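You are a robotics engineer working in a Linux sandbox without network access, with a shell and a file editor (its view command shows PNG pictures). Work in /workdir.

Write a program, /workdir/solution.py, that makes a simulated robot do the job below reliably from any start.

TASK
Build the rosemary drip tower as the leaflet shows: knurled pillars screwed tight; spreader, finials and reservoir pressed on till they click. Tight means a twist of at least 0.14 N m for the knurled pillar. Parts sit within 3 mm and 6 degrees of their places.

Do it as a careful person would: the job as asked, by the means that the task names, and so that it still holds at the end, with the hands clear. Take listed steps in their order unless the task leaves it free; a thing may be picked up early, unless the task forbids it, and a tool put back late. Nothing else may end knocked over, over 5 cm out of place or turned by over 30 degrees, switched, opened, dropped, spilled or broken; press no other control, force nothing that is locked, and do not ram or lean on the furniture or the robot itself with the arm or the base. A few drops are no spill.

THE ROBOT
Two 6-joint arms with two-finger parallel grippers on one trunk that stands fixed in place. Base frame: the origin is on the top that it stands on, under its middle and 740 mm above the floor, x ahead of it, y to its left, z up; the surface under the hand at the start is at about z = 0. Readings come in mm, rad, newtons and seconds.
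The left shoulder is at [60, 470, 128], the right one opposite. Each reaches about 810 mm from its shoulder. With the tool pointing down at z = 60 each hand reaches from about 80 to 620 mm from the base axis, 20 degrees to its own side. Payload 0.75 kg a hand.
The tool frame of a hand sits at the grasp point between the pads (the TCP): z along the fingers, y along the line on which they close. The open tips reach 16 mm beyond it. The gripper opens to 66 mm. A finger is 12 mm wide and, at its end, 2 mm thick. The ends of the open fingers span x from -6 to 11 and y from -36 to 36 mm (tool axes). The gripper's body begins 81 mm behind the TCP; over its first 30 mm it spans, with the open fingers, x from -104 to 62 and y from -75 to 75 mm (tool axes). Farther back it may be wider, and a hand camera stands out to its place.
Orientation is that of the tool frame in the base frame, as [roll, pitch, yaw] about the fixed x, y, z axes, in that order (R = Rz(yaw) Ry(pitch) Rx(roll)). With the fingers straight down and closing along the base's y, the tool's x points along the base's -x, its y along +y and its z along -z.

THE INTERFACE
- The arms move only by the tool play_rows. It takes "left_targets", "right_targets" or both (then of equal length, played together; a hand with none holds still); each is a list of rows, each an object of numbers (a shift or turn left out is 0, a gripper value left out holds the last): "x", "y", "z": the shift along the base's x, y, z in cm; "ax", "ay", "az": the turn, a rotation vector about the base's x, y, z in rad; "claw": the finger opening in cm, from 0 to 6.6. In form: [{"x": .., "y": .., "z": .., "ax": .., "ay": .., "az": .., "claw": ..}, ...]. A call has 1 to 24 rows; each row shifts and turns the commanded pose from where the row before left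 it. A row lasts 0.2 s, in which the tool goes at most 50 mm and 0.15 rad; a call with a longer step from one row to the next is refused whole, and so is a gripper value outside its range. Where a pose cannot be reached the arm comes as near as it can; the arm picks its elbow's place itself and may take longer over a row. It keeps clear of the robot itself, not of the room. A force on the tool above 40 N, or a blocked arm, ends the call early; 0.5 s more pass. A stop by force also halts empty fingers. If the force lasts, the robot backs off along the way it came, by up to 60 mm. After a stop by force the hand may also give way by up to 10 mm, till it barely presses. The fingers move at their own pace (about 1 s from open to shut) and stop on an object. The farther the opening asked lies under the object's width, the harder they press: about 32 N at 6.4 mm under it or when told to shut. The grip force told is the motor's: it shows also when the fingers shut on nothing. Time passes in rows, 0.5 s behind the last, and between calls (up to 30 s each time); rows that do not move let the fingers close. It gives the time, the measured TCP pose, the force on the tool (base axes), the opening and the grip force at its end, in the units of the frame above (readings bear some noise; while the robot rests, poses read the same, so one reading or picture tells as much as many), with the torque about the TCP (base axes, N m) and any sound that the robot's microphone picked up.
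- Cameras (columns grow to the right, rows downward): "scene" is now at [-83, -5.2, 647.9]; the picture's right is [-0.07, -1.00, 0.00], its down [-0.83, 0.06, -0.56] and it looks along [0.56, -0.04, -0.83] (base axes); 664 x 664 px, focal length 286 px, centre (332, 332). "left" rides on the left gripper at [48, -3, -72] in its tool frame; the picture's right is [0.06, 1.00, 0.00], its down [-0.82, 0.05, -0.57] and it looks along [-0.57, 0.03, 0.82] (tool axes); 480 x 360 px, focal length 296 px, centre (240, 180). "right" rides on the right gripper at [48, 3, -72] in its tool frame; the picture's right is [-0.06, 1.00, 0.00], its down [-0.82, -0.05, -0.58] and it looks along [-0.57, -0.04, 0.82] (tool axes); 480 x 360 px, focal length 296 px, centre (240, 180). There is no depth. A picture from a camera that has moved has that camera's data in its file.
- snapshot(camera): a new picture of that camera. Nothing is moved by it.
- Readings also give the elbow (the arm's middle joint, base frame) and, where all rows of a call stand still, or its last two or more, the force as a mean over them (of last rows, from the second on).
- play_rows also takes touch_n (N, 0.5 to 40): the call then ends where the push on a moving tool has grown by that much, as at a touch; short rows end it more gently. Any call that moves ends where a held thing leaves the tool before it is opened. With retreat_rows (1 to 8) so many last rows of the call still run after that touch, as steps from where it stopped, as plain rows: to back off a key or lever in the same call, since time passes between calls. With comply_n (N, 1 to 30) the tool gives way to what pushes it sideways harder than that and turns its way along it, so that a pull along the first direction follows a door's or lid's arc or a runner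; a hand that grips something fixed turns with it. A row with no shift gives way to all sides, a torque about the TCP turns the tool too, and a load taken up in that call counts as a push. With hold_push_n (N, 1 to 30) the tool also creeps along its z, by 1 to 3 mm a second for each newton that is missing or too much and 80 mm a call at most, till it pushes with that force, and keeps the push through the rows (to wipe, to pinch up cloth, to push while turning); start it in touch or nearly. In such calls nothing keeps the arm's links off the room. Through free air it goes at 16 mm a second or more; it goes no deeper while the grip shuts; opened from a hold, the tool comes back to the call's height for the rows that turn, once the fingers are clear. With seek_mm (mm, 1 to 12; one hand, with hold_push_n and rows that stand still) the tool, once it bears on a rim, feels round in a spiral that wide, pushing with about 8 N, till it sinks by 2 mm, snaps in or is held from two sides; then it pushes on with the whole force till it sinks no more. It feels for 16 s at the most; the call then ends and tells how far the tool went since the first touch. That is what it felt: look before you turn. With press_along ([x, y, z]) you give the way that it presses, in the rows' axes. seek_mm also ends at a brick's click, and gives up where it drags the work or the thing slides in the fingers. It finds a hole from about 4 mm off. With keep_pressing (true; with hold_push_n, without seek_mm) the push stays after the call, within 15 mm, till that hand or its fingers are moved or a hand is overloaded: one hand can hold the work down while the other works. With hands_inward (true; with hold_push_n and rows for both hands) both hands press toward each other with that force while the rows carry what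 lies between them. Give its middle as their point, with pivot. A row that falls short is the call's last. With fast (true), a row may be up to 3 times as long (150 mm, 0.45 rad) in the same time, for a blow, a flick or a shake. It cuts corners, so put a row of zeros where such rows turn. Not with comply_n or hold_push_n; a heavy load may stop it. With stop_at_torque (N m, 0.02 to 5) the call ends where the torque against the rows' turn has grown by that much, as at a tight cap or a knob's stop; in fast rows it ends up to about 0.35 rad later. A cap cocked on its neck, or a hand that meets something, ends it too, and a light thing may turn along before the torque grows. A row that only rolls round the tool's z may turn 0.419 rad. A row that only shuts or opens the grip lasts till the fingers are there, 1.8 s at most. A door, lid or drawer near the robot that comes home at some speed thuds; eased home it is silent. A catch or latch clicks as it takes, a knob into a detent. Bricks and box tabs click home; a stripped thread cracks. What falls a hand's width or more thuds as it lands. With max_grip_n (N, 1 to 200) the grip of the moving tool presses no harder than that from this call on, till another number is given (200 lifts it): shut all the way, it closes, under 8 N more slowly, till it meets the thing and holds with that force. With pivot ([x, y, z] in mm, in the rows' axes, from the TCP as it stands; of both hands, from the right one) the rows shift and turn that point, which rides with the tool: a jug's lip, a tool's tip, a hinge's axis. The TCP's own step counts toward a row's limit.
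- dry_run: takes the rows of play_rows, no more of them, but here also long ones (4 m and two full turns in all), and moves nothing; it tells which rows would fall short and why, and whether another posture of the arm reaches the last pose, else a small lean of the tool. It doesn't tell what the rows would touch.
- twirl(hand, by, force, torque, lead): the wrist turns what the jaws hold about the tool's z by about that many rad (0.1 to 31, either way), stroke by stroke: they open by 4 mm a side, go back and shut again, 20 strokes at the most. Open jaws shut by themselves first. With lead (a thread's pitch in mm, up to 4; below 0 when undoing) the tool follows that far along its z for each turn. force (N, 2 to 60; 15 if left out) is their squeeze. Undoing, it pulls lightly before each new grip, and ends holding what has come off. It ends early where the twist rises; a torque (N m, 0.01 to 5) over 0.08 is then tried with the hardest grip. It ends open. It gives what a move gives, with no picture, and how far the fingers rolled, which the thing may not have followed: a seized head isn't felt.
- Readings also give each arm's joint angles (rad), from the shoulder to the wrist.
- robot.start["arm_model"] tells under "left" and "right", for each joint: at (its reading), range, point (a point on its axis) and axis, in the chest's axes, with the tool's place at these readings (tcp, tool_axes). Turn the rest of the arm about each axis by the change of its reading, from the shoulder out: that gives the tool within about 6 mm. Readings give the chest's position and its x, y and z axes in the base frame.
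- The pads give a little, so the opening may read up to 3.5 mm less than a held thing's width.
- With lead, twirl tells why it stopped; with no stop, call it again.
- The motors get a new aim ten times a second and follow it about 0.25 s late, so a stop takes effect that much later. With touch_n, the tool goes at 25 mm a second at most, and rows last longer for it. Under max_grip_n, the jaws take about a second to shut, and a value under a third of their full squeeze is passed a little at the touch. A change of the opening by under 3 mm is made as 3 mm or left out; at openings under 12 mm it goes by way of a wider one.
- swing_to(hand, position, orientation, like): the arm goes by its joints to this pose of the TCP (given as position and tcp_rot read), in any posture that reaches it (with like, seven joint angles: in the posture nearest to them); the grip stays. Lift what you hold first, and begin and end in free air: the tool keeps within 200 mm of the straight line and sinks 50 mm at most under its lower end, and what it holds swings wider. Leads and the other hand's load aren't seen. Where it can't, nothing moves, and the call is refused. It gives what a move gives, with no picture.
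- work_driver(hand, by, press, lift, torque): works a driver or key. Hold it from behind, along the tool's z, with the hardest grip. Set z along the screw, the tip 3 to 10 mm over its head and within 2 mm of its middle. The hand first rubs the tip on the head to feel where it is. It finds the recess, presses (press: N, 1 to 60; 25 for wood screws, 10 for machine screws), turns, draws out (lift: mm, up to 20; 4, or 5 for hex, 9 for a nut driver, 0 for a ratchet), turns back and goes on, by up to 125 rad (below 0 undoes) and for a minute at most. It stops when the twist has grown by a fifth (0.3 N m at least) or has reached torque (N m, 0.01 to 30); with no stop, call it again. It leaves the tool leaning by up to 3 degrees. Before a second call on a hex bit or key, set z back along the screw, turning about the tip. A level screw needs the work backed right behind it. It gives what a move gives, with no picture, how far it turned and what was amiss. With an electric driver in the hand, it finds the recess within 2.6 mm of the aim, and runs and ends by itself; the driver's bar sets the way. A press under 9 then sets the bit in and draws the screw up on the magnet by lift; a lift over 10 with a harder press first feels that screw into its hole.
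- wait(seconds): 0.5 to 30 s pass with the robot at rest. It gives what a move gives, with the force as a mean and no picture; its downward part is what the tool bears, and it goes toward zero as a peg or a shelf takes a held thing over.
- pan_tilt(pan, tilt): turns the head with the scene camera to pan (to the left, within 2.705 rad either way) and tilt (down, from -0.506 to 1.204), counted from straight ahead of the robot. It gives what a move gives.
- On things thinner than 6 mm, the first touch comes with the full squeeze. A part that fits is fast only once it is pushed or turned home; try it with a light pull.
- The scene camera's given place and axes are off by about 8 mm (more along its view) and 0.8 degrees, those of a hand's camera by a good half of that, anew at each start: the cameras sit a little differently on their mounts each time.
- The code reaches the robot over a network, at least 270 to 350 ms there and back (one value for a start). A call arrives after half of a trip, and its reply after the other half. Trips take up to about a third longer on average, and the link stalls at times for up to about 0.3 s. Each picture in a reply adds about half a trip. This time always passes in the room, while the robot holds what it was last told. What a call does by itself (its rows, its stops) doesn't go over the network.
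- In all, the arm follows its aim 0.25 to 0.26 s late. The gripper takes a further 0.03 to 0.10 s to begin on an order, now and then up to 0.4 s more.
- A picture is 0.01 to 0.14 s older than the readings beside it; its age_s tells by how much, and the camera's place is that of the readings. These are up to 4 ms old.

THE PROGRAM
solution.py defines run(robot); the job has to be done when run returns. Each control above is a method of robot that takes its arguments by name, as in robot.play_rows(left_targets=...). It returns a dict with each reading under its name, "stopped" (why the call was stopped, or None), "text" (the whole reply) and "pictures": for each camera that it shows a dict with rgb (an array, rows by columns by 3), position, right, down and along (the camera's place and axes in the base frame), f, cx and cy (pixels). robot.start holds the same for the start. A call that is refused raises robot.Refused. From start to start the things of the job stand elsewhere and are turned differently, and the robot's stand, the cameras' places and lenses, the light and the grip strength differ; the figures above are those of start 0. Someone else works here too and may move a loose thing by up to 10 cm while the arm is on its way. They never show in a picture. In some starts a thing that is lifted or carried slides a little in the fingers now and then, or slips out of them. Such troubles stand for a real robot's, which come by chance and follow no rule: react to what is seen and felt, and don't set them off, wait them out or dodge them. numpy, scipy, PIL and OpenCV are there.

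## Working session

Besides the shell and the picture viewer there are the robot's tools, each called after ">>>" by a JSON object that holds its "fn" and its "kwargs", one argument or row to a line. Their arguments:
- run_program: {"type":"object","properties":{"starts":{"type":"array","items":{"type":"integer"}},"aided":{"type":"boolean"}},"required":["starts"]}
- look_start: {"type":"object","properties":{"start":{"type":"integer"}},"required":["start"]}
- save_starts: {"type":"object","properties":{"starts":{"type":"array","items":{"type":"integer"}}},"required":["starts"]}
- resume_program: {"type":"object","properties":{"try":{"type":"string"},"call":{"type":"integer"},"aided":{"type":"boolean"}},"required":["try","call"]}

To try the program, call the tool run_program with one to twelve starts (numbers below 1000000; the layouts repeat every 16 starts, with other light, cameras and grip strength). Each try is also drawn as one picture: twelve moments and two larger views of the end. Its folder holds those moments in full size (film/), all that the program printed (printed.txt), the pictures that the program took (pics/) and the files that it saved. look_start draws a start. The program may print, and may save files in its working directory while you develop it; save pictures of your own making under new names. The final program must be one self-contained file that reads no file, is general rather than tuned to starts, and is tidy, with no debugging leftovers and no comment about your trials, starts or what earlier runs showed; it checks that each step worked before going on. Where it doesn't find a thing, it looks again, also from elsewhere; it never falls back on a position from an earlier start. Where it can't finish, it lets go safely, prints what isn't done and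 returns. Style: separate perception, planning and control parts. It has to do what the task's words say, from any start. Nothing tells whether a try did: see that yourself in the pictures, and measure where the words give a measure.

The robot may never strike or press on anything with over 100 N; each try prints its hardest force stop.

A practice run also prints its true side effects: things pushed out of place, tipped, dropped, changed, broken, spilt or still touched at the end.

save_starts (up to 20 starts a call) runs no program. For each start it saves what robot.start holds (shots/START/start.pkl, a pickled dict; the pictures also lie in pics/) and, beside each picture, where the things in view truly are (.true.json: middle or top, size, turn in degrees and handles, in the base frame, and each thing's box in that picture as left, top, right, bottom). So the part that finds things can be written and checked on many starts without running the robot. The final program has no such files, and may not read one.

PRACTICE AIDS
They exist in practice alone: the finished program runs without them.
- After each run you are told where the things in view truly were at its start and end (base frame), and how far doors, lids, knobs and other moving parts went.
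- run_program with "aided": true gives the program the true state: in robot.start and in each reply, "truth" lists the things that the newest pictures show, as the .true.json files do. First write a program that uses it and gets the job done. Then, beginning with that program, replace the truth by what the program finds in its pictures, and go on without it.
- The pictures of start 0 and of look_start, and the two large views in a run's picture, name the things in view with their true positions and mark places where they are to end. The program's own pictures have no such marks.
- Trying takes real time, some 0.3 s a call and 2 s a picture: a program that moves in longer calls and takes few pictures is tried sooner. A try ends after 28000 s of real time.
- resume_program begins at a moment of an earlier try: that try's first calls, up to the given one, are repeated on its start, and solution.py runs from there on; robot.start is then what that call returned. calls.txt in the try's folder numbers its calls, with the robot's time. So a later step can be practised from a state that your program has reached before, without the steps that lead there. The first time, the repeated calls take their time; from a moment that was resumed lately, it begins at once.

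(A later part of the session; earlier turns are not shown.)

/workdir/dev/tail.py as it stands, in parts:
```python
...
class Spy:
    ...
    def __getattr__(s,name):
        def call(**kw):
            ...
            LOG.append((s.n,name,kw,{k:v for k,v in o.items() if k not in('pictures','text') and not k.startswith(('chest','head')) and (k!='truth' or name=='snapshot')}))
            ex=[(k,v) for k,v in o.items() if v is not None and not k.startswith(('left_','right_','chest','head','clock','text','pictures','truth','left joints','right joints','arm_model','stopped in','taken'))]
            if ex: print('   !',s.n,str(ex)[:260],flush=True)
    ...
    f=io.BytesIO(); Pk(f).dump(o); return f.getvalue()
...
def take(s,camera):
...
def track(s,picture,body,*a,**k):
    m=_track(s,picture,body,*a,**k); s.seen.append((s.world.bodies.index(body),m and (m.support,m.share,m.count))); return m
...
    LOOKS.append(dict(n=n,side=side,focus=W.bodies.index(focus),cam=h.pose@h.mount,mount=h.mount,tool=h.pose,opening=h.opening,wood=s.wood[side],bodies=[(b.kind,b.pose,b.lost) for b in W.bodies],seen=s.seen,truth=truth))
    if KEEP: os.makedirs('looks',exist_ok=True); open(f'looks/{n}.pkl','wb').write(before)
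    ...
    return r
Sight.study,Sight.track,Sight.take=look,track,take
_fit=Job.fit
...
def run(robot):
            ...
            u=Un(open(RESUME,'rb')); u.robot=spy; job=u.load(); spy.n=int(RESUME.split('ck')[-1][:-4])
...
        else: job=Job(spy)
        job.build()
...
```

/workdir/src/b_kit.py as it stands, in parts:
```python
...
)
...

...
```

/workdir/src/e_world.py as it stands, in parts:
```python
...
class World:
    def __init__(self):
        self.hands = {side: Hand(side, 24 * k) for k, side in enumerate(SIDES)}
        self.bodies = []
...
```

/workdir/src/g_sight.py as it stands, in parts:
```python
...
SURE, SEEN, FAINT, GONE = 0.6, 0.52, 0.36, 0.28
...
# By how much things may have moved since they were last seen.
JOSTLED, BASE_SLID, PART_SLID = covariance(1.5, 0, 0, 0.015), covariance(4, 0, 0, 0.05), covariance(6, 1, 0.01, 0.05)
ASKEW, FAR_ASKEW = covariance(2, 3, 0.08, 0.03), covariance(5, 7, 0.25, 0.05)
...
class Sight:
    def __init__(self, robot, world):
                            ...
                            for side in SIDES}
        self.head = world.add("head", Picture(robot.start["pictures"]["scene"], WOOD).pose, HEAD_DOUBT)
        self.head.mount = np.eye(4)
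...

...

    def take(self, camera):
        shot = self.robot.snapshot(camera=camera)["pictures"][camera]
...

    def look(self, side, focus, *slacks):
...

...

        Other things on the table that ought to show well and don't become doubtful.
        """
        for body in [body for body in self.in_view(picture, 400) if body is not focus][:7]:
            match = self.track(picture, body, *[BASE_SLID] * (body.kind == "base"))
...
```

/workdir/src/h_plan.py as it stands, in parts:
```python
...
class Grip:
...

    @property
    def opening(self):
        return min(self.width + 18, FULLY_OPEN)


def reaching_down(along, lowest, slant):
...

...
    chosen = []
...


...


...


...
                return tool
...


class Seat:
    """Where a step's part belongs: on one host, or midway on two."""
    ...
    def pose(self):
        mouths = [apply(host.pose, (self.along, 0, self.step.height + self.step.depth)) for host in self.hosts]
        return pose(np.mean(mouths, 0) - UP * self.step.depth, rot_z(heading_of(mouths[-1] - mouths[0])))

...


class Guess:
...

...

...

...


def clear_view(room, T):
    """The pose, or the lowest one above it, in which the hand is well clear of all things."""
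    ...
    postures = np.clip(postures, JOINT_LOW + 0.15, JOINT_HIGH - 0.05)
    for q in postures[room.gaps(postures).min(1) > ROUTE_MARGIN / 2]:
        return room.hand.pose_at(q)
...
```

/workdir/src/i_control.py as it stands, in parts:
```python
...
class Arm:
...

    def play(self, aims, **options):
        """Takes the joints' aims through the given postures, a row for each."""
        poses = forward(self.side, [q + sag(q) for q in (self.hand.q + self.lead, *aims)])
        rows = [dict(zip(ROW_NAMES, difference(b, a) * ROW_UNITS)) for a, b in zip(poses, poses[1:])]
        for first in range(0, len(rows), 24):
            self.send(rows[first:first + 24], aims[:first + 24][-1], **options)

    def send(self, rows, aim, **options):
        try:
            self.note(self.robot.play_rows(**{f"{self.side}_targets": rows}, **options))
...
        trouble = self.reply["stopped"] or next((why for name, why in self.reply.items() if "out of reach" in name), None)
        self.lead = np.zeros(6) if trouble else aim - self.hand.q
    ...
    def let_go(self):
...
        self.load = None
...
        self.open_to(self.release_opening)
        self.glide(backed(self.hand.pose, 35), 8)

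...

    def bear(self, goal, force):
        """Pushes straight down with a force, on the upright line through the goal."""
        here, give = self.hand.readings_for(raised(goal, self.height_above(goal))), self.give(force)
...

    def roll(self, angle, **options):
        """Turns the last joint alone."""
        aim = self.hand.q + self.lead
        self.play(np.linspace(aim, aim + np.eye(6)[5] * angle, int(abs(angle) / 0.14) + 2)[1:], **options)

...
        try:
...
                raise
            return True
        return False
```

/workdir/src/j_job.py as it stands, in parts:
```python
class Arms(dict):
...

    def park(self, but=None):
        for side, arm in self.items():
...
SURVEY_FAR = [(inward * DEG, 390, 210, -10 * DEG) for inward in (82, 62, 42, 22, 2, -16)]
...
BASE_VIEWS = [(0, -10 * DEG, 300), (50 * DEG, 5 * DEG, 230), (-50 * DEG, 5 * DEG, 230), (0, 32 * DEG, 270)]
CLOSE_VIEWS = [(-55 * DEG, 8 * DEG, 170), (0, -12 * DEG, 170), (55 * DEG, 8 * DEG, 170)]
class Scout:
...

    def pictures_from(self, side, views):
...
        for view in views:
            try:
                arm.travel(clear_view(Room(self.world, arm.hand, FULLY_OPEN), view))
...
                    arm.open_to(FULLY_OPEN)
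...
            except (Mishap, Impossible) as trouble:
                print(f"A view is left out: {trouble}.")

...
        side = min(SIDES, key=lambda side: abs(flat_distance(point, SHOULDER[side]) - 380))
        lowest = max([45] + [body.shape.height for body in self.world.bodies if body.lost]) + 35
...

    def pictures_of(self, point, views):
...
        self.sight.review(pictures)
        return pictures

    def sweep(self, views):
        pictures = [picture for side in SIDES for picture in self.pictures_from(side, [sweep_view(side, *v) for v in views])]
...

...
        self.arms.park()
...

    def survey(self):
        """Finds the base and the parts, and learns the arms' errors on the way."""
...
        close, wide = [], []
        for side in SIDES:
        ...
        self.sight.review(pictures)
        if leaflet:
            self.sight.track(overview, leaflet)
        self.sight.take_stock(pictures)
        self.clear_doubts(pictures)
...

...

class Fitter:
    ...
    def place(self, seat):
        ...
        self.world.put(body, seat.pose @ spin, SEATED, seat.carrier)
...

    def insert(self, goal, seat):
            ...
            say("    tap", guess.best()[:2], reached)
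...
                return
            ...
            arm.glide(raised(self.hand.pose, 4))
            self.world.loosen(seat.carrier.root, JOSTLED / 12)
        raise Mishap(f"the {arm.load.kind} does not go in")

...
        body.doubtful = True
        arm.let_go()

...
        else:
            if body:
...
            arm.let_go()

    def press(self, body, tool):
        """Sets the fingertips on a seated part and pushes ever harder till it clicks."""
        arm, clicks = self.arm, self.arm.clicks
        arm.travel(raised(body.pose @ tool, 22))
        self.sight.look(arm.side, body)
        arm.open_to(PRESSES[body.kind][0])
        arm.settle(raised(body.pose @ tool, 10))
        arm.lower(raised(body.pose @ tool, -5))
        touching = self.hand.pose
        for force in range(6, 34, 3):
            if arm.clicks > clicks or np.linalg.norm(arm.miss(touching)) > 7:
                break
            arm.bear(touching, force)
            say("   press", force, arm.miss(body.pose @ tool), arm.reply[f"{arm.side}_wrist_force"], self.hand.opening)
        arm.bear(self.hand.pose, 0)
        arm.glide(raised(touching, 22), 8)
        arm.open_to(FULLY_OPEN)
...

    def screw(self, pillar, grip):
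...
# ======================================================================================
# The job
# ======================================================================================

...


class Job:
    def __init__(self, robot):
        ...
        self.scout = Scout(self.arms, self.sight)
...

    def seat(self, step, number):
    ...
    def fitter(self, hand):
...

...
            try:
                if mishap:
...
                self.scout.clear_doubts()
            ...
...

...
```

>>> {"fn": "resume_program", "kwargs": {
  "try": "017_start0",
  "call": 208,
  "aided": true
}}

```text
start 0: the program ran to its end; ended at 390 s after 17 calls; force stops 0; side effects: drip low is still touched; picture: runs/018_start0/film.png
truly, at the start (base frame, mm): tower base middle [237.0, -35.0, 17.0], turned 91.0 degrees; drip saucer middle [69.0, -165.0, 7.0], turned -32.0 degrees; beaker middle [308.0, -307.0, 26.0], turned -44.0 degrees; plain pillar middle [436.0, 146.0, 58.0], turned -92.0 degrees; plain pillar middle [361.0, 148.0, 58.0], turned -92.0 degrees; dark shelf middle [391.0, -1.0, 16.0], turned -97.0 degrees; pale shelf middle [466.0, -10.0, 16.0], turned -97.0 degrees; herb chamber middle [565.0, -304.0, 31.0], turned -163.0 degrees; stem filter middle [272.0, -185.0, 35.0], turned -138.0 degrees; rosemary basket middle [340.0, 311.0, 27.0], turned 73.0 degrees; drip nozzle middle [451.0, -316.0, 46.0], turned -90.0 degrees; sealing ring middle [255.0, 148.0, 10.0], turned 1.0 degrees; reservoir lid middle [217.0, -426.0, 8.0], turned -27.0 degrees; vent stopper middle [451.0, -376.0, 41.0], turned -90.0 degrees; knurled pillar middle [440.0, 286.0, 63.0], turned -92.0 degrees; finial middle [102.0, 93.0, 11.0], turned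 145.0 degrees
truly, at the end (base frame, mm): tower base middle [237.0, -35.0, 17.0], turned 91.0 degrees; drip saucer middle [238.0, -34.0, 27.0], turned -50.0 degrees; beaker middle [238.0, -35.0, 51.0], turned 0.0 degrees; plain pillar middle [436.0, 146.0, 58.0], turned -92.0 degrees; plain pillar middle [361.0, 148.0, 58.0], turned -92.0 degrees; dark shelf middle [391.0, -1.0, 16.0], turned -97.0 degrees; pale shelf middle [466.0, -10.0, 16.0], turned -97.0 degrees; herb chamber middle [565.0, -304.0, 31.0], turned -163.0 degrees; stem filter middle [272.0, -185.0, 35.0], turned -138.0 degrees; rosemary basket middle [340.0, 311.0, 27.0], turned 73.0 degrees; sealing ring middle [255.0, 148.0, 10.0], turned 1.0 degrees; reservoir lid middle [217.0, -426.0, 8.0], turned -27.0 degrees; knurled pillar middle [238.0, -103.0, 75.0], turned -138.0 degrees; finial middle [102.0, 93.0, 11.0], turned 145.0 degrees; knurled pillar middle [438.0, 216.0, 63.0], turned -92.0 degrees; finial middle [108.0, 337.0, 11.0], turned 16.0 degrees
-0.347 0.08 [3.3, 5.0, 18.9] None [('towe', 91.0), ('knur', -114.0)]
-0.274 0.1 [3.9, 6.5, 17.6] None [('towe', 91.0), ('knur', -118.0)]
-0.222 0.15 [2.6, 5.4, 16.5] None [('towe', 91.0), ('knur', -120.0)]
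-0.157 0.16 [3.3, 5.8, 16.4] None [('towe', 91.0), ('knur', -124.0)]
-0.096 0.21 [2.6, 2.3, 16.5] None [('towe', 91.0), ('knur', -127.0)]
-0.038 0.18 [1.2, 0.2, 15.8] None [('towe', 91.0), ('knur', -130.0)]
0.026 0.25 [2.5, 5.3, 16.8] None [('towe', 91.0), ('knur', -133.0)]
0.091 0.26 [0.2, -0.7, 13.7] None [('towe', 91.0), ('knur', -136.0)]
0.15 0.3 [2.1, 3.5, 16.3] None [('towe', 91.0), ('knur', -138.0)]
0.208 0.46 [-1.8, -3.4, 13.1] None [('towe', 91.0), ('knur', -138.0)]
0.272 0.37 [1.0, 1.8, 13.7] None [('towe', 91.0), ('knur', -138.0)]
0.339 0.3 [-1.7, -4.7, 12.3] None [('towe', 91.0), ('knur', -138.0)]
0.394 0.37 [-0.3, -1.1, 15.7] None [('towe', 91.0), ('knur', -138.0)]
0.485 0.16 [-1.7, -2.7, 14.6] None [('towe', 91.0), ('knur', -138.0)]
0.541 0.24 [-2.4, -5.6, 13.7] None [('towe', 91.0), ('knur', -138.0)]
0.613 0.16 [-1.3, -0.9, 14.0] None [('towe', 91.0), ('knur', -138.0)]
0.675 0.18 [-5.0, -7.8, 12.4] None [('towe', 91.0), ('knur', -138.0)]
```

```bash
cd /workdir
cd dev && python3 - <<'EOF'
from ed import *
h='h_plan'
sub(h,'> ROUTE_MARGIN]:','> ROUTE_MARGIN / 2]:')
sub(h,'''    def __init__(self):
        self.chance = (1 + (self.OFFSETS ** 2).sum(2) / 3) ** -2''','''    def __init__(self, likeliest):
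        self.chance = (1 + ((self.OFFSETS - likeliest[:2]) ** 2).sum(2) / 3) ** -2''')
between(h,'def sweep_view(','def clear_view','''def sweep_view(side, inward, distance, height, slant, turn=0):
    """A pose on an arc around the shoulder; angles count from straight ahead toward the other arm."""
    place = SHOULDER[side] * [1, 1, 0] + rot_z(INWARD[side] * inward) @ [distance, 0, height]
    return pose(place, hand_axes(INWARD[side] * (inward + turn), slant))


''')
sub(h,'class Seat:','''def free_spots(world, body):
    """A few places on the table, spread out in front of the robot, where a part has room to stand."""
    spots = np.array(list(itertools.product(range(100, 480, 20), range(-400, 401, 20), [0.0])))
    room = np.min([BULKIER.get(other.kind, other.shape).distance(apply(inverse(other.pose), spots + 5 * UP))
                   for other in world.present() if other is not body], 0) - body.shape.radius
    chosen = []
    for k in np.argsort(abs(spots[:, 1]) / 12 - np.minimum(room, 45)):
        if room[k] > 8 and all(flat_distance(spots[k], spot) > 110 for spot in chosen):
            chosen.append(spots[k])
    return chosen[:6]


def laid_at(spot, body, R):
    """The pose in which a part that is turned that way touches the table at the spot."""
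    lowest = min((solid.corners @ R[2]).min() for solid in body.shape.solids)
    return pose(spot - R @ body.shape.middle * [1, 1, 0] - UP * lowest, R)


def plan_stopover(world, body, seat, shunned):
    """A carry to a free spot from which the part can be taken on to its seat, or None."""
    ways = [rot_z(a * DEG) for a in ((0,) if body.shape.round else (0, 90))]
    ways += [rot_z(a * DEG) @ body.pose[:3, :3] for a in range(0, 360, 60) if tilt_of(body.pose) > 30 * DEG]
    for R, spot in itertools.product(ways, free_spots(world, body)):
        stop = laid_at(spot, body, R)
        carry = plan_carry(world, body, body.pose, stop, PICK_LIFT, shunned)
        if carry and plan_carry(world, body, stop, seat.pose, seat.clearing):
            return carry


def plan_set_down(world, hand, body):
    """A pose in which a hand can leave its part on the table: standing if that can be done, else lying."""
    room, spots = Room(world, hand, min(hand.opening + 18, FULLY_OPEN), but=[body]), free_spots(world, body)
    for R in (np.eye(3), FINGERS_DOWN @ body.local[:3, :3]):
        stops = np.array([laid_at(spot, body, rot_z(a * DEG) @ R) for spot in spots for a in range(0, 360, 30)])
        for rise in (0, 4, 10):
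            cost, tool = best_stop(room, pose(UP * rise) @ stops @ inverse(body.local), PICK_LIFT)
            if cost < np.inf:
                return tool
    raise Impossible(f"there is no place to set the {body.kind} down")


class Seat:''')

c='i_control'
between(c,'    def play(self','        trouble = self.reply','''    def play(self, aims, **options):
        """Takes the joints' aims through the given postures, a row for each."""
        poses = forward(self.side, [q + sag(q) for q in (self.hand.q + self.lead, *aims)])
        rows = [dict(zip(ROW_NAMES, difference(b, a) * ROW_UNITS)) for a, b in zip(poses, poses[1:])]
        for first in range(0, len(rows), 24):
            self.send(rows[first:first + 24], aims[:first + 24][-1], **options)

    def send(self, rows, aim, **options):
        try:
            self.note(self.robot.play_rows(**{f"{self.side}_targets": rows}, **options))
        except self.robot.Refused as refusal:
            raise Mishap(str(refusal)) from refusal
''')
between(c,'    def bear(self',None,'''    def bear(self, goal, force):
        """Pushes straight down with a force, on the upright line through the goal."""
        here, give = self.hand.readings_for(raised(goal, self.height_above(goal))), self.give(force)
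        first, last = self.hand.q + self.lead, ahead(here, give) + give
        self.play(np.linspace(first, last, 3 + int(abs(last - first).max() / 0.02))[1:])

    def roll(self, angle, **options):
        """Turns the last joint alone."""
        aim = self.hand.q + self.lead
        self.play(np.linspace(aim, aim + np.eye(6)[5] * angle, int(abs(angle) / 0.14) + 2)[1:], **options)

    def twist(self, angle, torque):
        """Rolls the hand, and tells whether the torque stopped it."""
        try:
            self.roll(angle, stop_at_torque=torque)
        except Mishap as stop:
            if "torque" not in str(stop):
                raise
            return True
        return False


''')
j='j_job'
between(j,'SECOND_SURVEY =','BASE_VIEWS =','''SECOND_SURVEY = [*[(inward * DEG, 290, 180, -8 * DEG, 65 * DEG) for inward in range(-30, 90, 28)],
                 *[(inward * DEG, 450, 160, 0, -40 * DEG) for inward in range(75, -10, -16)]]
''')
between(j,'    def survey(self','        close, wide = [], []','''    def overview(self):
        """A picture of the scene that shows the base, for which the head turns if need be."""
        self.arms.park()
        for pan, tilt in ((0, 1.1), (0.4, 0.9), (-0.4, 0.9), (0, 0.8)):
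            picture = self.sight.take("scene")
            if base := self.sight.find_base(picture):
                return picture, base
            self.sight.turn_head(pan, tilt)
        raise Impossible("the tower's base is nowhere to be seen")

    def survey(self):
        """Finds the base and the parts, and learns the arms' errors on the way."""
        overview, base = self.overview()
        leaflet = self.sight.find_leaflet(overview)
''')
sub(j,'        self.sight.track(overview, leaflet)\n','        if leaflet:\n            self.sight.track(overview, leaflet)\n')
sub('g_sight','''    def take(self''','''    def turn_head(self, pan, tilt):
        self.robot.pan_tilt(pan=pan, tilt=tilt)
        self.world.put(self.head, Picture(self.robot.snapshot(camera="scene")["pictures"]["scene"], WOOD).pose, HEAD_DOUBT)

    def take(self''')
sub('g_sight','WOOD).pose, covariance(9, 9, 0.015, 0.015))','WOOD).pose, HEAD_DOUBT)')
sub('g_sight','# By how much things','HEAD_DOUBT, SEATED = covariance(9, 9, 0.015, 0.015), covariance(0.5, 0.4, 0.004, 0.004)\n# By how much things')
sub(j,'TIGHT, TAPS = 0.2, 14','TIGHT, TAPS = 0.17, 16')
sub(j,'if reached[2] < 2:','if reached[2] < min(0.4 * seat.step.depth, 4):')
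between(j,'    def press(self','# The job','''    def set_down(self, tool):
        """Leaves the part on the table, going by feel."""
        arm, body = self.arm, self.arm.load
        arm.travel(raised(tool, PICK_LIFT))
        arm.glide(raised(tool, 12), 6)
        arm.lower(raised(tool, -1))
        body.doubtful = True
        arm.let_go()

    def withdraw(self):
        """Gets the hand clear and empty after a mishap."""
        arm, body = self.arm, self.arm.load
        if body and self.hand.opening > 3:
            arm.glide(raised(self.hand.pose, 55 * (self.hand.pose[2, 3] < 330)), 5)
            self.set_down(plan_set_down(self.world, self.hand, body))
        else:
            if body:
                body.lost = True
            arm.let_go()

    def press(self, body, tool):
        """Sets the fingertips on a seated part and pushes ever harder till it clicks."""
        arm, clicks = self.arm, self.arm.clicks
        arm.travel(raised(body.pose @ tool, 22))
        self.sight.look(arm.side, body)
        arm.open_to(PRESSES[body.kind][0])
        arm.settle(raised(body.pose @ tool, 10))
        arm.lower(raised(body.pose @ tool, -5))
        touching = self.hand.pose
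        for force in range(6, 34, 3):
            if arm.clicks > clicks or np.linalg.norm(arm.miss(touching)) > 7:
                break
            arm.bear(touching, force)
            say("   press", force, arm.miss(body.pose @ tool), arm.reply[f"{arm.side}_wrist_force"], self.hand.opening)
        arm.bear(self.hand.pose, 0)
        arm.glide(raised(touching, 22), 8)
        arm.open_to(FULLY_OPEN)
        self.world.loosen(body.root, JOSTLED)

    def screw(self, pillar, grip):
        """Turns a pillar stroke by stroke, bearing on it so that the base stays, till the twist stops two strokes."""
        arm, hand, stops = self.arm, self.hand, 0
        arm.travel(backed(pillar.pose @ grip, STAND_OFF + 10))
        arm.open_to(40)
        for _ in range(9):
            self.sight.look(arm.side, pillar)
            arm.settle(upright(pillar.pose) @ grip, 0.8, 2)
            line, start = hand.pose, hand.q[5]
            arm.open_to(0)
            arm.bear(line, 12)
            stops = (stops + 1) * arm.twist(0.9 if stops else 2.8 - start, TIGHT)
            say("  stroke", round(hand.q[5] - start, 2), arm.miss(line), arm.reply[f"{arm.side}_torque"], arm.reply[f"{arm.side}_wrist_force"])
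            pillar.local[2, 3] = max(pillar.local[2, 3] - THREAD_PITCH * (hand.q[5] - start) / (2 * np.pi), BASE_TOP)
            arm.bear(hand.pose, 0)
            arm.open_to(40)
            self.world.loosen(pillar.root, JOSTLED)
            if stops == 2:
                return arm.glide(backed(hand.pose, 60), 10)
            arm.roll(start - hand.q[5])
        raise Mishap("the pillar does not get tight")


# ======================================================================================
''')
sub('b_kit','THREAD_LENGTH, THREAD_PITCH = 4.0, 1.3','BASE_TOP, THREAD_PITCH = 20.0, 1.3')
sub(j,'self.world.loosen(body.root, covariance(1.5, 0, 0, 0.015))','self.world.loosen(body.root, JOSTLED)')
sub(j,'covariance(0.4, 0, 0, 0.004))','JOSTLED / 12)')
sub('g_sight','BASE_SLID, PART_SLID = ','JOSTLED, BASE_SLID, PART_SLID = covariance(1.5, 0, 0, 0.015), ')
sub(c,'''        self.play([self.hand.q])
        self.open_to(self.release_opening)
        self.load = None
''','''        """Stops pushing, opens the fingers and draws them back."""
        if self.load:
            self.world.hand_over(self.load, None)
        self.load = None
        self.bear(self.hand.pose, 0)
        self.open_to(self.release_opening)
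''')
between(j,'    def choose(self',None,'''    def insist(self, action, *arguments):
        """Does an action; after a mishap it clears the hand, looks what has become of things and tries again."""
        mishap = None
        for _ in range(ATTEMPTS):
            try:
                if mishap:
                    self.at_work.withdraw()
                self.scout.clear_doubts()
                return action(*arguments)
            except Mishap as trouble:
                mishap = trouble
                print(f"Trying again: {mishap}.")
        raise Impossible(str(mishap))

    def fetch(self, seat, shunned):
        """Picks up a part for the seat. One that no hand can take straight there is first moved to a handier spot."""
        loose = [body for body in self.world.all_of(seat.step.kind) if not body.carrier and not body.lost]
        plans = [(carry, body) for body in loose
                 if (carry := plan_carry(self.world, body, body.pose, seat.pose, seat.clearing, shunned))]
        detours = plans or [(carry, body) for body in loose if (carry := plan_stopover(self.world, body, seat, shunned))]
        if not detours:
            raise Impossible(f"no {seat.step.kind} can be {'reached' if loose else 'found'}")
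        carry, body = min(detours, key=lambda plan: plan[0].cost)
        say(body.kind, carry.hand.side, round(180 - tilt_of(carry.place) / DEG), "cost", round(carry.cost, 1), bool(plans))
        shunned.append((carry.hand.side, carry.pick))
        self.fitter(carry.hand).pick(body, carry)
        if not plans:
            self.at_work.set_down(carry.place)
            raise Mishap(f"the {body.kind} had to be moved first")
        return body

    def bring(self, seat, shunned):
        body = self.fetch(seat, shunned)
        self.at_work.place(seat)
        if not self.is_seated(body, seat):
            self.world.hand_over(body, None)
            raise Mishap(f"the {body.kind} does not sit right")
        return body

    def is_seated(self, body, seat):
        """Whether the pictures leave a part in its seat; a first doubt is checked from other sides."""
        matches = [self.sight.look(self.at_work.arm.side, body, ASKEW)]
        say("  seated", difference(body.pose, seat.pose)[:3], round(tilt_of(body.pose) / DEG, 1))
        if not (seat.holds(body) and matches[0] and matches[0].support > GONE):
            for picture in self.scout.each_picture_of(body.middle, CLOSE_VIEWS):
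                matches.append(self.sight.study(picture, body, ASKEW, FAR_ASKEW))
            say("  seated?", difference(body.pose, seat.pose)[:3], round(tilt_of(body.pose) / DEG, 1))
        supports = [match.support for match in matches if match]
        body.doubtful = max(supports, default=1) < GONE
        return seat.holds(body) and not body.doubtful

    def click_home(self, body, clicks):
        if self.arms.clicks == clicks:
            hand, tool = plan_press(self.world, body)
            say("  press with", hand.side, round(180 - tilt_of(tool) / DEG))
            self.fitter(hand).press(body, tool)
        if self.arms.clicks == clicks:
            raise Mishap(f"the {body.kind} did not click")

    def screw_home(self, pillar):
        hand, grip = plan_twist(self.world, pillar)
        self.fitter(hand).screw(pillar, grip)

    def fit(self, step, number):
        clicks = self.arms.clicks
        body = self.insist(self.bring, self.seat(step, number), [])
        if step.fit == "screw":
            self.insist(self.screw_home, body)
        if step.fit == "click":
            self.insist(self.click_home, body, clicks)
        self.tower.setdefault(step.kind, []).append(body)

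    def build(self):
        if not self.tower:
            base = self.scout.survey()
            self.tower["base"], pillar = [base], self.world.all_of("knurled pillar")[0]
            self.studs = sorted((-SPAN, SPAN), key=lambda x: -flat_distance(apply(base.pose, (x, 0, 0)), pillar.middle))
        for step in STEPS:
            for number in range(step.count):
                self.fit(step, number)
        self.arms.park()


def run(robot):
    Job(robot).build()
''')
sub(j,'''        return Fitter(self.arms.call_on(hand.side), self.sight)''','''        self.at_work = Fitter(self.arms.call_on(hand.side), self.sight)
        return self.at_work''')
sub(j,'        self.tower = {}\n','        self.at_work = Fitter(self.arms["left"], self.sight)\n        self.tower, self.studs = {}, None\n')
sub(j,'class Job:','ATTEMPTS = 6\n\n\nclass Job:')
sub(j,'''    def park(self''','''    @property
    def clicks(self):
        return sum(arm.clicks for arm in self.values())

    def park(self''')
between(j,'    def pictures_from(self','    def sweep(self','''    def pictures_from(self, side, views):
        """Yields a picture from each view, taken higher up where something is in the way."""
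        arm = self.arms.call_on(side)
        for view in views:
            try:
                arm.travel(clear_view(Room(self.world, arm.hand, FULLY_OPEN), view))
                if arm.hand.opening < FULLY_OPEN - 6:
                    arm.open_to(FULLY_OPEN)
                yield self.sight.take(side)
            except (Mishap, Impossible) as trouble:
                print(f"A view is left out: {trouble}.")

    def each_picture_of(self, point, views):
        side = min(SIDES, key=lambda side: abs(flat_distance(point, SHOULDER[side]) - 380))
        lowest = max([45] + [body.shape.height for body in self.world.bodies if body.lost]) + 35
        return self.pictures_from(side, [view_of(side, point, *view, lowest) for view in views])

    def pictures_of(self, point, views):
        pictures = list(self.each_picture_of(point, views))
        self.sight.review(pictures)
        return pictures

''')
between('g_sight','    def look(self','        for body in [body for body in self.in_view','''    def look(self, side, focus, *slacks):
        return self.study(self.take(side), focus, *slacks)

    def study(self, picture, focus, *slacks):
        """Learns from a fresh picture, and gives the match of the body in focus.

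        Other things on the table that ought to show well and don't become doubtful.
        """
''')
sub(h,'''rot_z(heading_of(mouths[-1] - mouths[0])))
''','''rot_z(heading_of(mouths[-1] - mouths[0])))

    def holds(self, body):
        x, y, z = (body.pose - self.pose)[:3, 3]
        return np.hypot(x, y) < 3.5 and z < 2.2 and tilt_of(body.pose) < 4.5 * DEG
''')
t='/workdir/dev/tail.py'
between(t,'_look,_track','def track(','''_look,_track,_take=Sight.study,Sight.track,Sight.take
def take(s,camera):
    s.seen=[]; global BEFORE; BEFORE=frozen(s) if KEEP else None; p=_take(s,camera); p.n=s.robot.n; return p
''')
between(t,'def look(','    LOOKS.append','''def look(s,pic,focus,*a,**k):
    before=BEFORE; n=s.robot.n; side=pic.holder.side
    r=_look(s,pic,focus,*a,**k); W=s.world; h=W.hands[side]; truth=s.robot.last.get('truth')
''')
sub(t,'Sight.look,Sight.track,Sight.take=look','Sight.study,Sight.track,Sight.take=look')
sub(t,"        else: job=Job","            job.at_work=Fitter(job.arms['left'],job.sight)\n        else: job=Job")
EOF
cd .. && ./mk 017_start0/ck486
```

```text
(no output)
```

>>> {"fn": "resume_program", "kwargs": {
  "try": "017_start0",
  "call": 486,
  "aided": true
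}}

```text
start 0: the program ran to its end; ended at 1487 s after 458 calls; force stops 1, the hardest at 40 N; side effects: drip seal is still touched; picture: runs/019_start0/film.png
truly, at the start (base frame, mm): tower base middle [237.0, -35.0, 17.0], turned 91.0 degrees; drip saucer middle [69.0, -165.0, 7.0], turned -32.0 degrees; beaker middle [308.0, -307.0, 26.0], turned -44.0 degrees; plain pillar middle [436.0, 146.0, 58.0], turned -92.0 degrees; plain pillar middle [361.0, 148.0, 58.0], turned -92.0 degrees; dark shelf middle [391.0, -1.0, 16.0], turned -97.0 degrees; pale shelf middle [466.0, -10.0, 16.0], turned -97.0 degrees; herb chamber middle [565.0, -304.0, 31.0], turned -163.0 degrees; stem filter middle [272.0, -185.0, 35.0], turned -138.0 degrees; rosemary basket middle [340.0, 311.0, 27.0], turned 73.0 degrees; drip nozzle middle [451.0, -316.0, 46.0], turned -90.0 degrees; sealing ring middle [255.0, 148.0, 10.0], turned 1.0 degrees; reservoir lid middle [217.0, -426.0, 8.0], turned -27.0 degrees; vent stopper middle [451.0, -376.0, 41.0], turned -90.0 degrees; knurled pillar middle [440.0, 286.0, 63.0], turned -92.0 degrees; finial middle [102.0, 93.0, 11.0], turned 145.0 degrees
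truly, at the end (base frame, mm): tower base middle [236.0, -36.0, 17.0], turned 91.0 degrees; drip saucer middle [237.0, -35.0, 27.0], turned -50.0 degrees; beaker middle [237.0, -35.0, 51.0], turned 1.0 degrees; plain pillar middle [235.0, 32.0, 166.0], turned -121.0 degrees; plain pillar middle [238.0, -104.0, 166.0], turned -122.0 degrees; dark shelf middle [237.0, -35.0, 112.0], turned -89.0 degrees; pale shelf middle [237.0, -35.0, 202.0], turned -89.0 degrees; herb chamber middle [238.0, -35.0, 115.0], turned -87.0 degrees; rosemary basket middle [238.0, -34.0, 139.0], turned 29.0 degrees; drip nozzle middle [236.0, -36.0, 212.0], turned -45.0 degrees; sealing ring middle [255.0, 142.0, 10.0], turned -1.0 degrees; reservoir lid middle [217.0, -426.0, 8.0], turned -27.0 degrees; vent stopper middle [451.0, -376.0, 41.0], turned -90.0 degrees; knurled pillar middle [238.0, -104.0, 75.0], turned -138.0 degrees; finial middle [238.0, -104.0, 217.0], turned 54.0 degrees; knurled pillar middle [235.0, 32.0, 75.0], turned -132.0 degrees
tion.py", line 2184, in fit
    return _fit(s,step,number)
  File "solution.py", line 2109, in fit
    body = self.insist(self.bring, self.seat(step, number), [])
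  File "solution.py", line 2056, in insist
    raise Impossible(str(mishap))
<run_path>.Impossible: the fingers did not shut on the ring

cpu 18 calls 944
```

```bash
cd /workdir; cut -c1-210 runs/019_start0/out.txt | grep -v "^  File\|^    [a-z~]*[.~(]" | sed 's/\( [a-z]\{3\}[0-9]\+\)\+ *$//' | head -150
```

```text
== spreader 0 call 486 cpu 1
spreader left 12 cost 12.0 True
    look 489 0.70/1.00  
    look 491 0.70/1.00  
  width 33.3 35.8 [-0.2 -0.5  0.2]
    look 498 0.49/0.77  
  place cost 6.3 [-1.2  0.5  1.   0.   1.4  0.1]
    look 500 0.59/0.77 
    look 503 0.59/0.77 
      lower 0.4,-0.7,9.5 0.4,-0.7,9.2 -0.2,-0.6,6.8 1.1,-0.4,5.5 0.8,-0.6,5.5 0.6,-0.6,3.5 0.6,-0.5,3.2 0.9,-0.7,1.6 0.8,-0.7,1.7 0.9,-0.7,1.6 0.6,-0.4,1.5 -0.1,0.6,1.6
    tap [0. 0.] [ 0.9 -0.7  1.6]
    look 523 0.66/1.00 
  seated [ 0.5 -0.5  0.5] 0.1
  press with right 0
    look 526 0.67/0.90 
      lower -0.1,0.6,13.8 -0.2,0.3,13.6 -0.6,-0.7,10.9 -0.6,-0.5,9.0 -0.3,-0.4,7.4 -0.0,0.0,5.8 0.0,0.1,5.8 0.1,0.8,5.7 0.0,0.8,5.6 -0.3,0.3,5.6
   press 6 [-0.3  0.3  0.6] [1.0, -2.1, 8.7] 18.0
   press 9 [-0.3  0.3  0.5] [-1.9, -5.1, 9.9] 18.0
   press 12 [-0.3  0.3  0.4] [1.0, 4.1, 18.6] 18.0
   press 15 [-0.3  0.5  0.3] [3.8, 8.0, 23.5] 18.0
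   ! 551 [('heard', 'snap')]
   press 18 [-0.4  0.5 -0.7] [2.6, 4.9, 22.9] 18.0
== plain pillar 0 call 554 cpu 2
plain pillar left 24 cost 0.5 True
    look 558 0.79/1.00 err [0.3 0.3 0.1] tilt 0/0 z 8.0
    look 560 0.80/1.00 err [0.3 0.3 0.1] tilt 0/0 z 8.0
  width 16.3 17.8 [-0.3  0.1  0.7]
    look 566 0.78/0.63 err [-0.5 -0.   0.5] tilt 0/0 z 43.0
  place cost 0.1 [-1.3  0.6  0.9  0.   1.2  0.1]
    look 568 0.75/0.63 err [-0.7  0.2  0.4] tilt 0/1 z 155.0
    look 571 0.71/0.62 err [-0.8 -0.1  0.6] tilt 0/1 z 135.0
      lower -0.5,0.0,12.2 -1.6,0.9,4.8 -1.4,0.9,0.5 -1.0,-0.3,0.5 -1.1,-0.3,0.6 -1.2,-0.3,0.6 -1.3,0.4,0.6
    tap [0. 0.] [-1.4  0.9  0.5]
    look 587 0.74/1.00 err [-0.7  0.2  0.3] tilt 0/0 z 116.0
  seated [-0.  -0.   0.2] 0.1
== plain pillar 1 call 587 cpu 4
plain pillar left 12 cost 0.0 True
    look 590 0.75/1.00 err [ 1.  -0.1  0.1] tilt 0/0 z 8.0
    look 592 0.69/1.00 err [ 1.  -0.1  0.1] tilt 0/0 z 8.0
  width 16.3 17.8 [-0.2  0.8 -1.2]
    look 597 0.72/0.75 err [ 0.6 -0.3  0.7] tilt 0/0 z 38.0
  place cost 0.0 [-1.2  0.3  1.4  0.   1.3  0.1]
    look 599 0.65/0.75 err [-0.6 -0.4  0.3] tilt 0/0 z 156.0
    look 602 0.62/0.75 err [ 0.3 -0.5  0.6] tilt 0/0 z 135.0
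      lower 0.5,0.3,12.5 -0.2,0.9,6.9 -1.0,0.8,0.3 -0.7,0.1,0.3 -0.4,-0.4,0.3 -0.2,-0.5,0.4 -0.2,-0.3,0.4
    tap [0. 0.] [-1.   0.8  0.3]
    look 614 0.62/1.00 err [-0.2  0.4  0.5] tilt 0/0 z 116.0
  seated [0.1 0.2 0.2] 0.1
== pale shelf 0 call 614 cpu 5
pale shelf right 24 cost 3.3 True
    look 618 0.76/0.65 err [ 0.1 -0.5 -0.2] tilt 0/0 z 12.0 
    look 620 0.71/0.67 err [ 0.1 -0.5 -0.2] tilt 0/0 z 12.0 
  width 54.7 55.8 [ 0.1 -1.2  0. ]
    look 627 0.66/0.64 err [-0.4 -0.   0.1] tilt 0/0 z 40.0 
  place cost 0.1 [ 1.1  0.1  1.5  0.2  1.2 -0.6]
    look 629 0.71/0.64 err [-0.  -0.2  0.2] tilt 1/0 z 252.0
    look 632 0.74/0.64 err [-0.8  0.  -0.2] tilt 0/0 z 227.0 
      lower -0.1,-0.4,15.6 0.3,0.2,14.1 -0.3,-0.4,10.4 -0.5,-0.6,5.9 -0.2,-0.3,4.1 -0.3,-0.3,3.4 -0.5,-0.0,2.2 -0.5,-0.2,0.1 -0.1,0.4,-0.1 -0.0,0.2,-0.1 -0.3,-0.2,-0.2 -0.3,-0.4,-0.2
    tap [0. 0.] [-0.5 -0.2  0.1]
    look 655 0.57/0.61 err [-0.8 -0.8  0.4] tilt 0/0 z 198.0
  seated [0.3 0.1 0. ] 0.0
== finial 0 call 655 cpu 6
finial right 12 cost 12.9 True
    look 658 0.77/1.00 err [-1.2  1.1 -0.5] tilt 0/0 z 0.0 
    look 660 0.76/1.00 err [-1.2  1.  -0.5] tilt 0/0 z 0.0 
  width 18.0 18.7 [ 0.2 -0.3 -0.7]
    look 669 0.78/0.54 err [-1.2  1.2 -1.1] tilt 1/1 z 28.0 
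  place cost 7.4 [ 1.1  0.   1.6 -0.   1.4  0.1]
    look 672 0.80/0.54 err [ 0.2  0.3 -0.5] tilt 1/2 z 250.0
    look 675 0.64/0.55 err [ 0.1  0.6 -1.1] tilt 0/1 z 224.0
      lower 0.1,-0.4,12.6 0.3,-0.6,10.6 0.8,0.0,9.0 0.7,-0.2,7.8 0.3,0.4,6.5 0.3,-0.2,3.9 0.6,-0.5,3.0 0.8,-0.2,1.2 0.8,0.1,1.1 0.7,1.5,0.9 0.3,1.0,0.7 0.3,0.9,0.7
    tap [0. 0.] [ 0.8 -0.2  1.2]
    look 697 0.82/0.67 err [ 1.2  1.7 -4.8] tilt 0/0 z 208.0
  seated [ 2.1  2.8 -2.9] 0.1
    look 700 0.84/0.70 err [ 1.  -0.6 -2.6] tilt 2/0 z 208.0
    look 702 0.85/0.60 err [ 0.7  0.7 -5.6] tilt 2/0 z 208.0
    look 704 0.78/1.00 err [-0.5 -0.7 -1.5] tilt 2/0 z 208.0
  seated? [0.6 0.8 0.5] 2.2
  press with right 0
    look 706 0.67/1.00 err [-0.5 -0.7 -1.5] tilt 2/0 z 208.0
      lower -0.2,0.7,12.0 -0.2,0.8,9.5 0.2,1.2,7.8 0.4,1.6,6.9 0.4,1.5,6.9 0.5,2.0,5.8 0.3,1.5,5.7 0.5,1.7,5.6 -0.5,0.7,5.3 -0.2,0.5,5.2
   press 6 [0.  0.8 0.1] [-3.5, -7.2, 9.2] 7.8
   press 9 [0.3 1.4 0.1] [2.5, 5.0, 21.7] 7.8
   press 12 [ 0.2  1.5 -0.1] [1.8, 2.8, 22.1] 7.8
   ! 724 [('heard', 'snap')]
   press 15 [ 0.2  0.9 -0.8] [3.1, 6.3, 28.2] 7.8
== finial 1 call 727 cpu 9
finial left 15 cost 13.9 True
    look 731 0.74/1.00 err [ 0.8 -0.1 -0.2] tilt 0/0 z 0.0 
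    look 733 0.74/1.00 err [ 0.8 -0.1 -0.2] tilt 0/0 z 0.0 
  width 18.0 18.7 [-0.   0.6 -1.1]
    look 738 0.53/0.57 err [ 0.6 -0.4 -0.9] tilt 1/0 z 35.0 
  place cost 7.9 [-1.3  0.3  1.1  0.3  1.6  1.9]
    look 740 0.55/0.57 err [-0.7 -0.5 -1.1] tilt 0/1 z 243.0
    look 743 0.58/0.58 err [-0.5 -0.2 -1. ] tilt 0/1 z 224.0
      lower -1.0,0.3,13.0 -1.0,0.3,12.9 -1.5,1.1,11.4 -0.1,1.1,11.0 -1.1,0.7,10.0 -0.1,0.2,8.6 -0.0,0.2,8.5 -0.9,0.2,7.1 -0.1,-0.2,6.4 0.0,-0.1,6.3 0.0,-0.1,6.2 -1.3,0.2,4.0 -0.4,0.1,4.4 -0.4,0.3,2.7 -0.3,0.4,0
    tap [0. 0.] [-0.3  0.4  0.4]
    look 770 0.89/1.00 err [-0.3 -0.4 -1.5] tilt 5/0 z 208.0
  seated [-1.  -1.4  0.3] 5.1
    look 774 0.87/1.00 err [ 0.8 -0.3 -1.4] tilt 1/0 z 208.0
    look 776 0.72/1.00 
    look 778 0.84/1.00 err [-0.1  0.  -0.8] tilt 1/0 z 208.0
  seated? [ 0.2 -0.3  1. ] 1.4
  press with left 8
    look 780 0.76/1.00 
      lower 0.2,-0.6,12.1 0.8,-0.9,7.6 -0.3,-1.3,5.3 0.1,-1.3,4.9 0.2,-1.4,4.7 0.4,-1.2,4.8 0.2,-1.2,4.8
   press 6 [ 0.3 -1.4 -0.2] [-2.4, 4.3, 9.7] 7.8
   press 9 [ 0.1 -1.3 -0.4] [-0.1, -1.6, 15.7] 7.8
   press 12 [ 0.1 -0.5 -0.9] [0.6, 0.6, 16.4] 8.2
   ! 796 [('heard', 'snap')]
   press 15 [ 0.2 -0.5 -1.4] [-1.8, 3.5, 19.6] 8.2
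== nozzle 0 call 799 cpu 11
nozzle right 12 cost 2.0 True
    look 803 0.69/1.00 err [-0.4 -1.7 -0.3] tilt 0/0 z 22.0
    look 805 0.65/1.00 err [-0.4 -1.7 -0.2] tilt 0/0 z 22.0
  width 13.6 14.6 [ 1.6 -0.5 -0.8]
    look 810 0.74/0.68 err [-0.8 -1.3  0.1] tilt 3/0 z 52.0
  place cost 1.3 [ 1.2  0.2  1.3 -0.   1.4  0.1]
    look 812 0.78/0.68 err [-0.2  0.2  0.1] tilt 1/2 z 233.0
    look 815 0.77/0.69 err [-0.   0.2 -0.7] tilt 1/3 z 204.0
      lower 0.2,1.2,13.9 0.1,0.9,12.4 -0.2,0.7,11.3 -0.0,1.2,11.3 -0.4,0.8,9.3 1.1,1.0,8.8 -0.1,0.3,7.2 -0.4,0.1,6.9 -0.1,1.0,6.2 -0.1,0.9,6.1 -0.2,0.8,6.1 -0.2,0.5,3.1 -0.2,1.1,3.2 -0.3,0.5,0.2 -0.3,0.4,0.3 0.
    tap [0. 0.] [-0.4  1.1 -0.6]
    look 838 0.69/1.00 err [-0.3  0.1 -0.4] tilt 0/0 z 188.0
  seated [-0.5 -0.3 -0.2] 0.0
== ring 0 call 838 cpu 12
ring left 24 cost 19.1 True
    look 843 0.38/0.77 err [ 0.1  1.8 -4.9] tilt 0/22 z 0.0
    look 845 0.33/0.76 err [ 0.1  1.8 -4.9] tilt 0/22 z 0.0 
   ! 855 [('stopped', 'stopped in row 1 (left hand): the force on the tool passed its limit at 40 N (the readings are from after the stop); the commanded pose is now the measured one'), ('stops so far', '1, the
Trying again: stopped in row 1 (left hand): the force on the tool passed its limit at 40 N (the readings are from after the stop); the commanded pose is now the measured one.
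   ! 856 [('stops so far', '1, the hardest at 40 N')]
   ! 857 [('stops so far', '1, the hardest at 40 N')]
   ! 858 [('stops so far', '1, the hardest at 40 N')]
ring left 33 cost 19.6 True
   ! 859 [('stops so far', '1, the hardest at 40 N')]
   ! 860 [('stops so far', '1, the hardest at 40 N')]
   ! 861 [('stops so far', '1, the hardest at 40 N')]
    look 862 0.36/1.00 err [ 0.1  1.7 -4.9] tilt 0/22 z 0.0 
   ! 863 [('stops so far', '1, the hardest at 40 N')]
    look 864 0.34/1.00 err [ 0.1  1.7 -4.9] tilt 0/22 z 0.0 
   ! 865 [('stops so far', '1, the hardest at 40 N')]
   ! 866 [('stops so far', '1, the hardest at 40 N')]
   ! 867 [('stops so far', '1, the hardest at 40 N')]
   ! 868 [('stops so far', '1, the hardest at 40 N')]
  width 21.1 31.9 [-0.4 -1.1  0.8]
Trying again: the fingers did not shut on the ring.
   ! 869 [('stops so far', '1, the hardest at 40 N')]
   ! 870 [('stops so far', '1, the hardest at 40 N')]
   ! 871 [('stops so far', '1, the hardest at 40 N')]
   ! 872 [('stops so far', '1, the hardest at 40 N')]
```

```bash
cd /workdir && sed -i "s/'stopped in','taken'/'stopped in','taken','stops so'/" dev/tail.py; cut -c1-150 runs/019_start0/out.txt | grep -v "^  File\|^    [a-z~]*[.~(]\|stops so" | sed 's/\( [a-z]\{3\}[0-9]\+\)\+ *$//' | tail -42 | head -34; python3 dev/v.py 019_start0 697 770 843 $(grep look runs/019_start0/out.txt | tail -1 | awk '{print $2}')
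```

```text
  seated [-0.5 -0.3 -0.2] 0.0
== ring 0 call 838 cpu 12
ring left 24 cost 19.1 True
    look 843 0.38/0.77 err [ 0.1  1.8 -4.9] tilt 0/22 z 0.0
    look 845 0.33/0.76 err [ 0.1  1.8 -4.9] tilt 0/22 z 0.0 
   ! 855 [('stopped', 'stopped in row 1 (left hand): the force on the tool passed its limit at 40 N (the readings are from after the stop); the comman
Trying again: stopped in row 1 (left hand): the force on the tool passed its limit at 40 N (the readings are from after the stop); the commanded pose 
ring left 33 cost 19.6 True
    look 862 0.36/1.00 err [ 0.1  1.7 -4.9] tilt 0/22 z 0.0 
    look 864 0.34/1.00 err [ 0.1  1.7 -4.9] tilt 0/22 z 0.0 
  width 21.1 31.9 [-0.4 -1.1  0.8]
Trying again: the fingers did not shut on the ring.
   inspect ring [259.2 149.    5.1] [258.9 146.6   8.8] 23 0.83 [258.9 146.7   8.8] 23 0.83
ring left 24 cost 14.4 True
    look 881 0.82/1.00 err [-0.1  0.3 -1. ] tilt 22/22 z 0.0 
    look 883 0.76/1.00 err [-0.2  0.2 -1.1] tilt 22/22 z 0.0 
  width 21.1 31.9 [0.5 0.3 0.5]
Trying again: the fingers did not shut on the ring.
   inspect ring [258.8 146.7   8.9] [258.9 146.1   8.8] 22 0.87 [258.9 146.1   8.8] 23 0.87
ring left 24 cost 15.7 True
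    look 900 0.81/1.00 err [-0.3 -0.1 -1. ] tilt 22/22 z 0.0
    look 902 0.78/1.00 err [-0.4  0.1 -1.1] tilt 22/22 z 0.0
  width 21.1 31.9 [-0.  -1.  -0.3]
Trying again: the fingers did not shut on the ring.
   inspect ring [258.7 146.4   8.9] [259.3 144.3   8.8] 23 0.86 [259.3 144.3   8.8] 22 0.86
ring left 30 cost 16.5 True
    look 920 0.84/1.00 err [ 0.   0.2 -1. ] tilt 22/22 z 0.0 
    look 922 0.86/1.00 err [ 0.1  0.1 -1. ] tilt 22/22 z 0.0 
  width 21.1 31.9 [-1.  -0.5 -1.2]
Trying again: the fingers did not shut on the ring.
   inspect ring [259.2 144.5   9. ] [259.  143.3   8.8] 22 0.84 [259.  143.3   8.8] 22 0.84
ring left 33 cost 16.9 True
    look 938 0.79/1.00 err [-0.1 -0.  -1.1] tilt 23/22 z 0.0
    look 940 0.75/1.00 err [-0.2 -0.  -1.1] tilt 22/22 z 0.0
```

View /tmp/m.jpg

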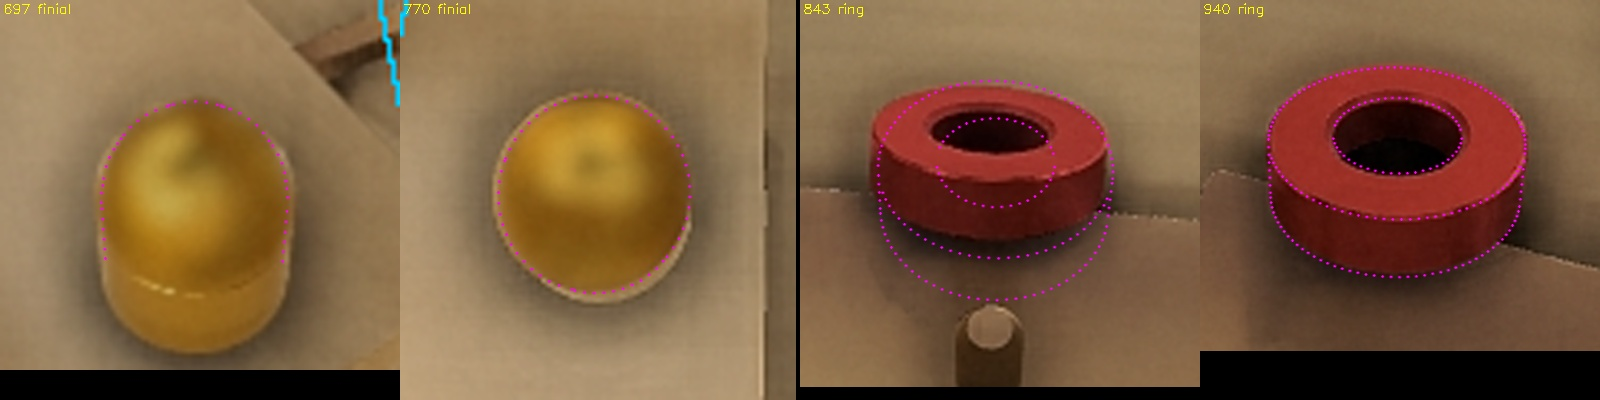

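```bash
cd /workdir && python3 dev/v.py 019_start0 660 669 675 700 733 738 774 778 503 523 815 838
```

```text
(no output)
```

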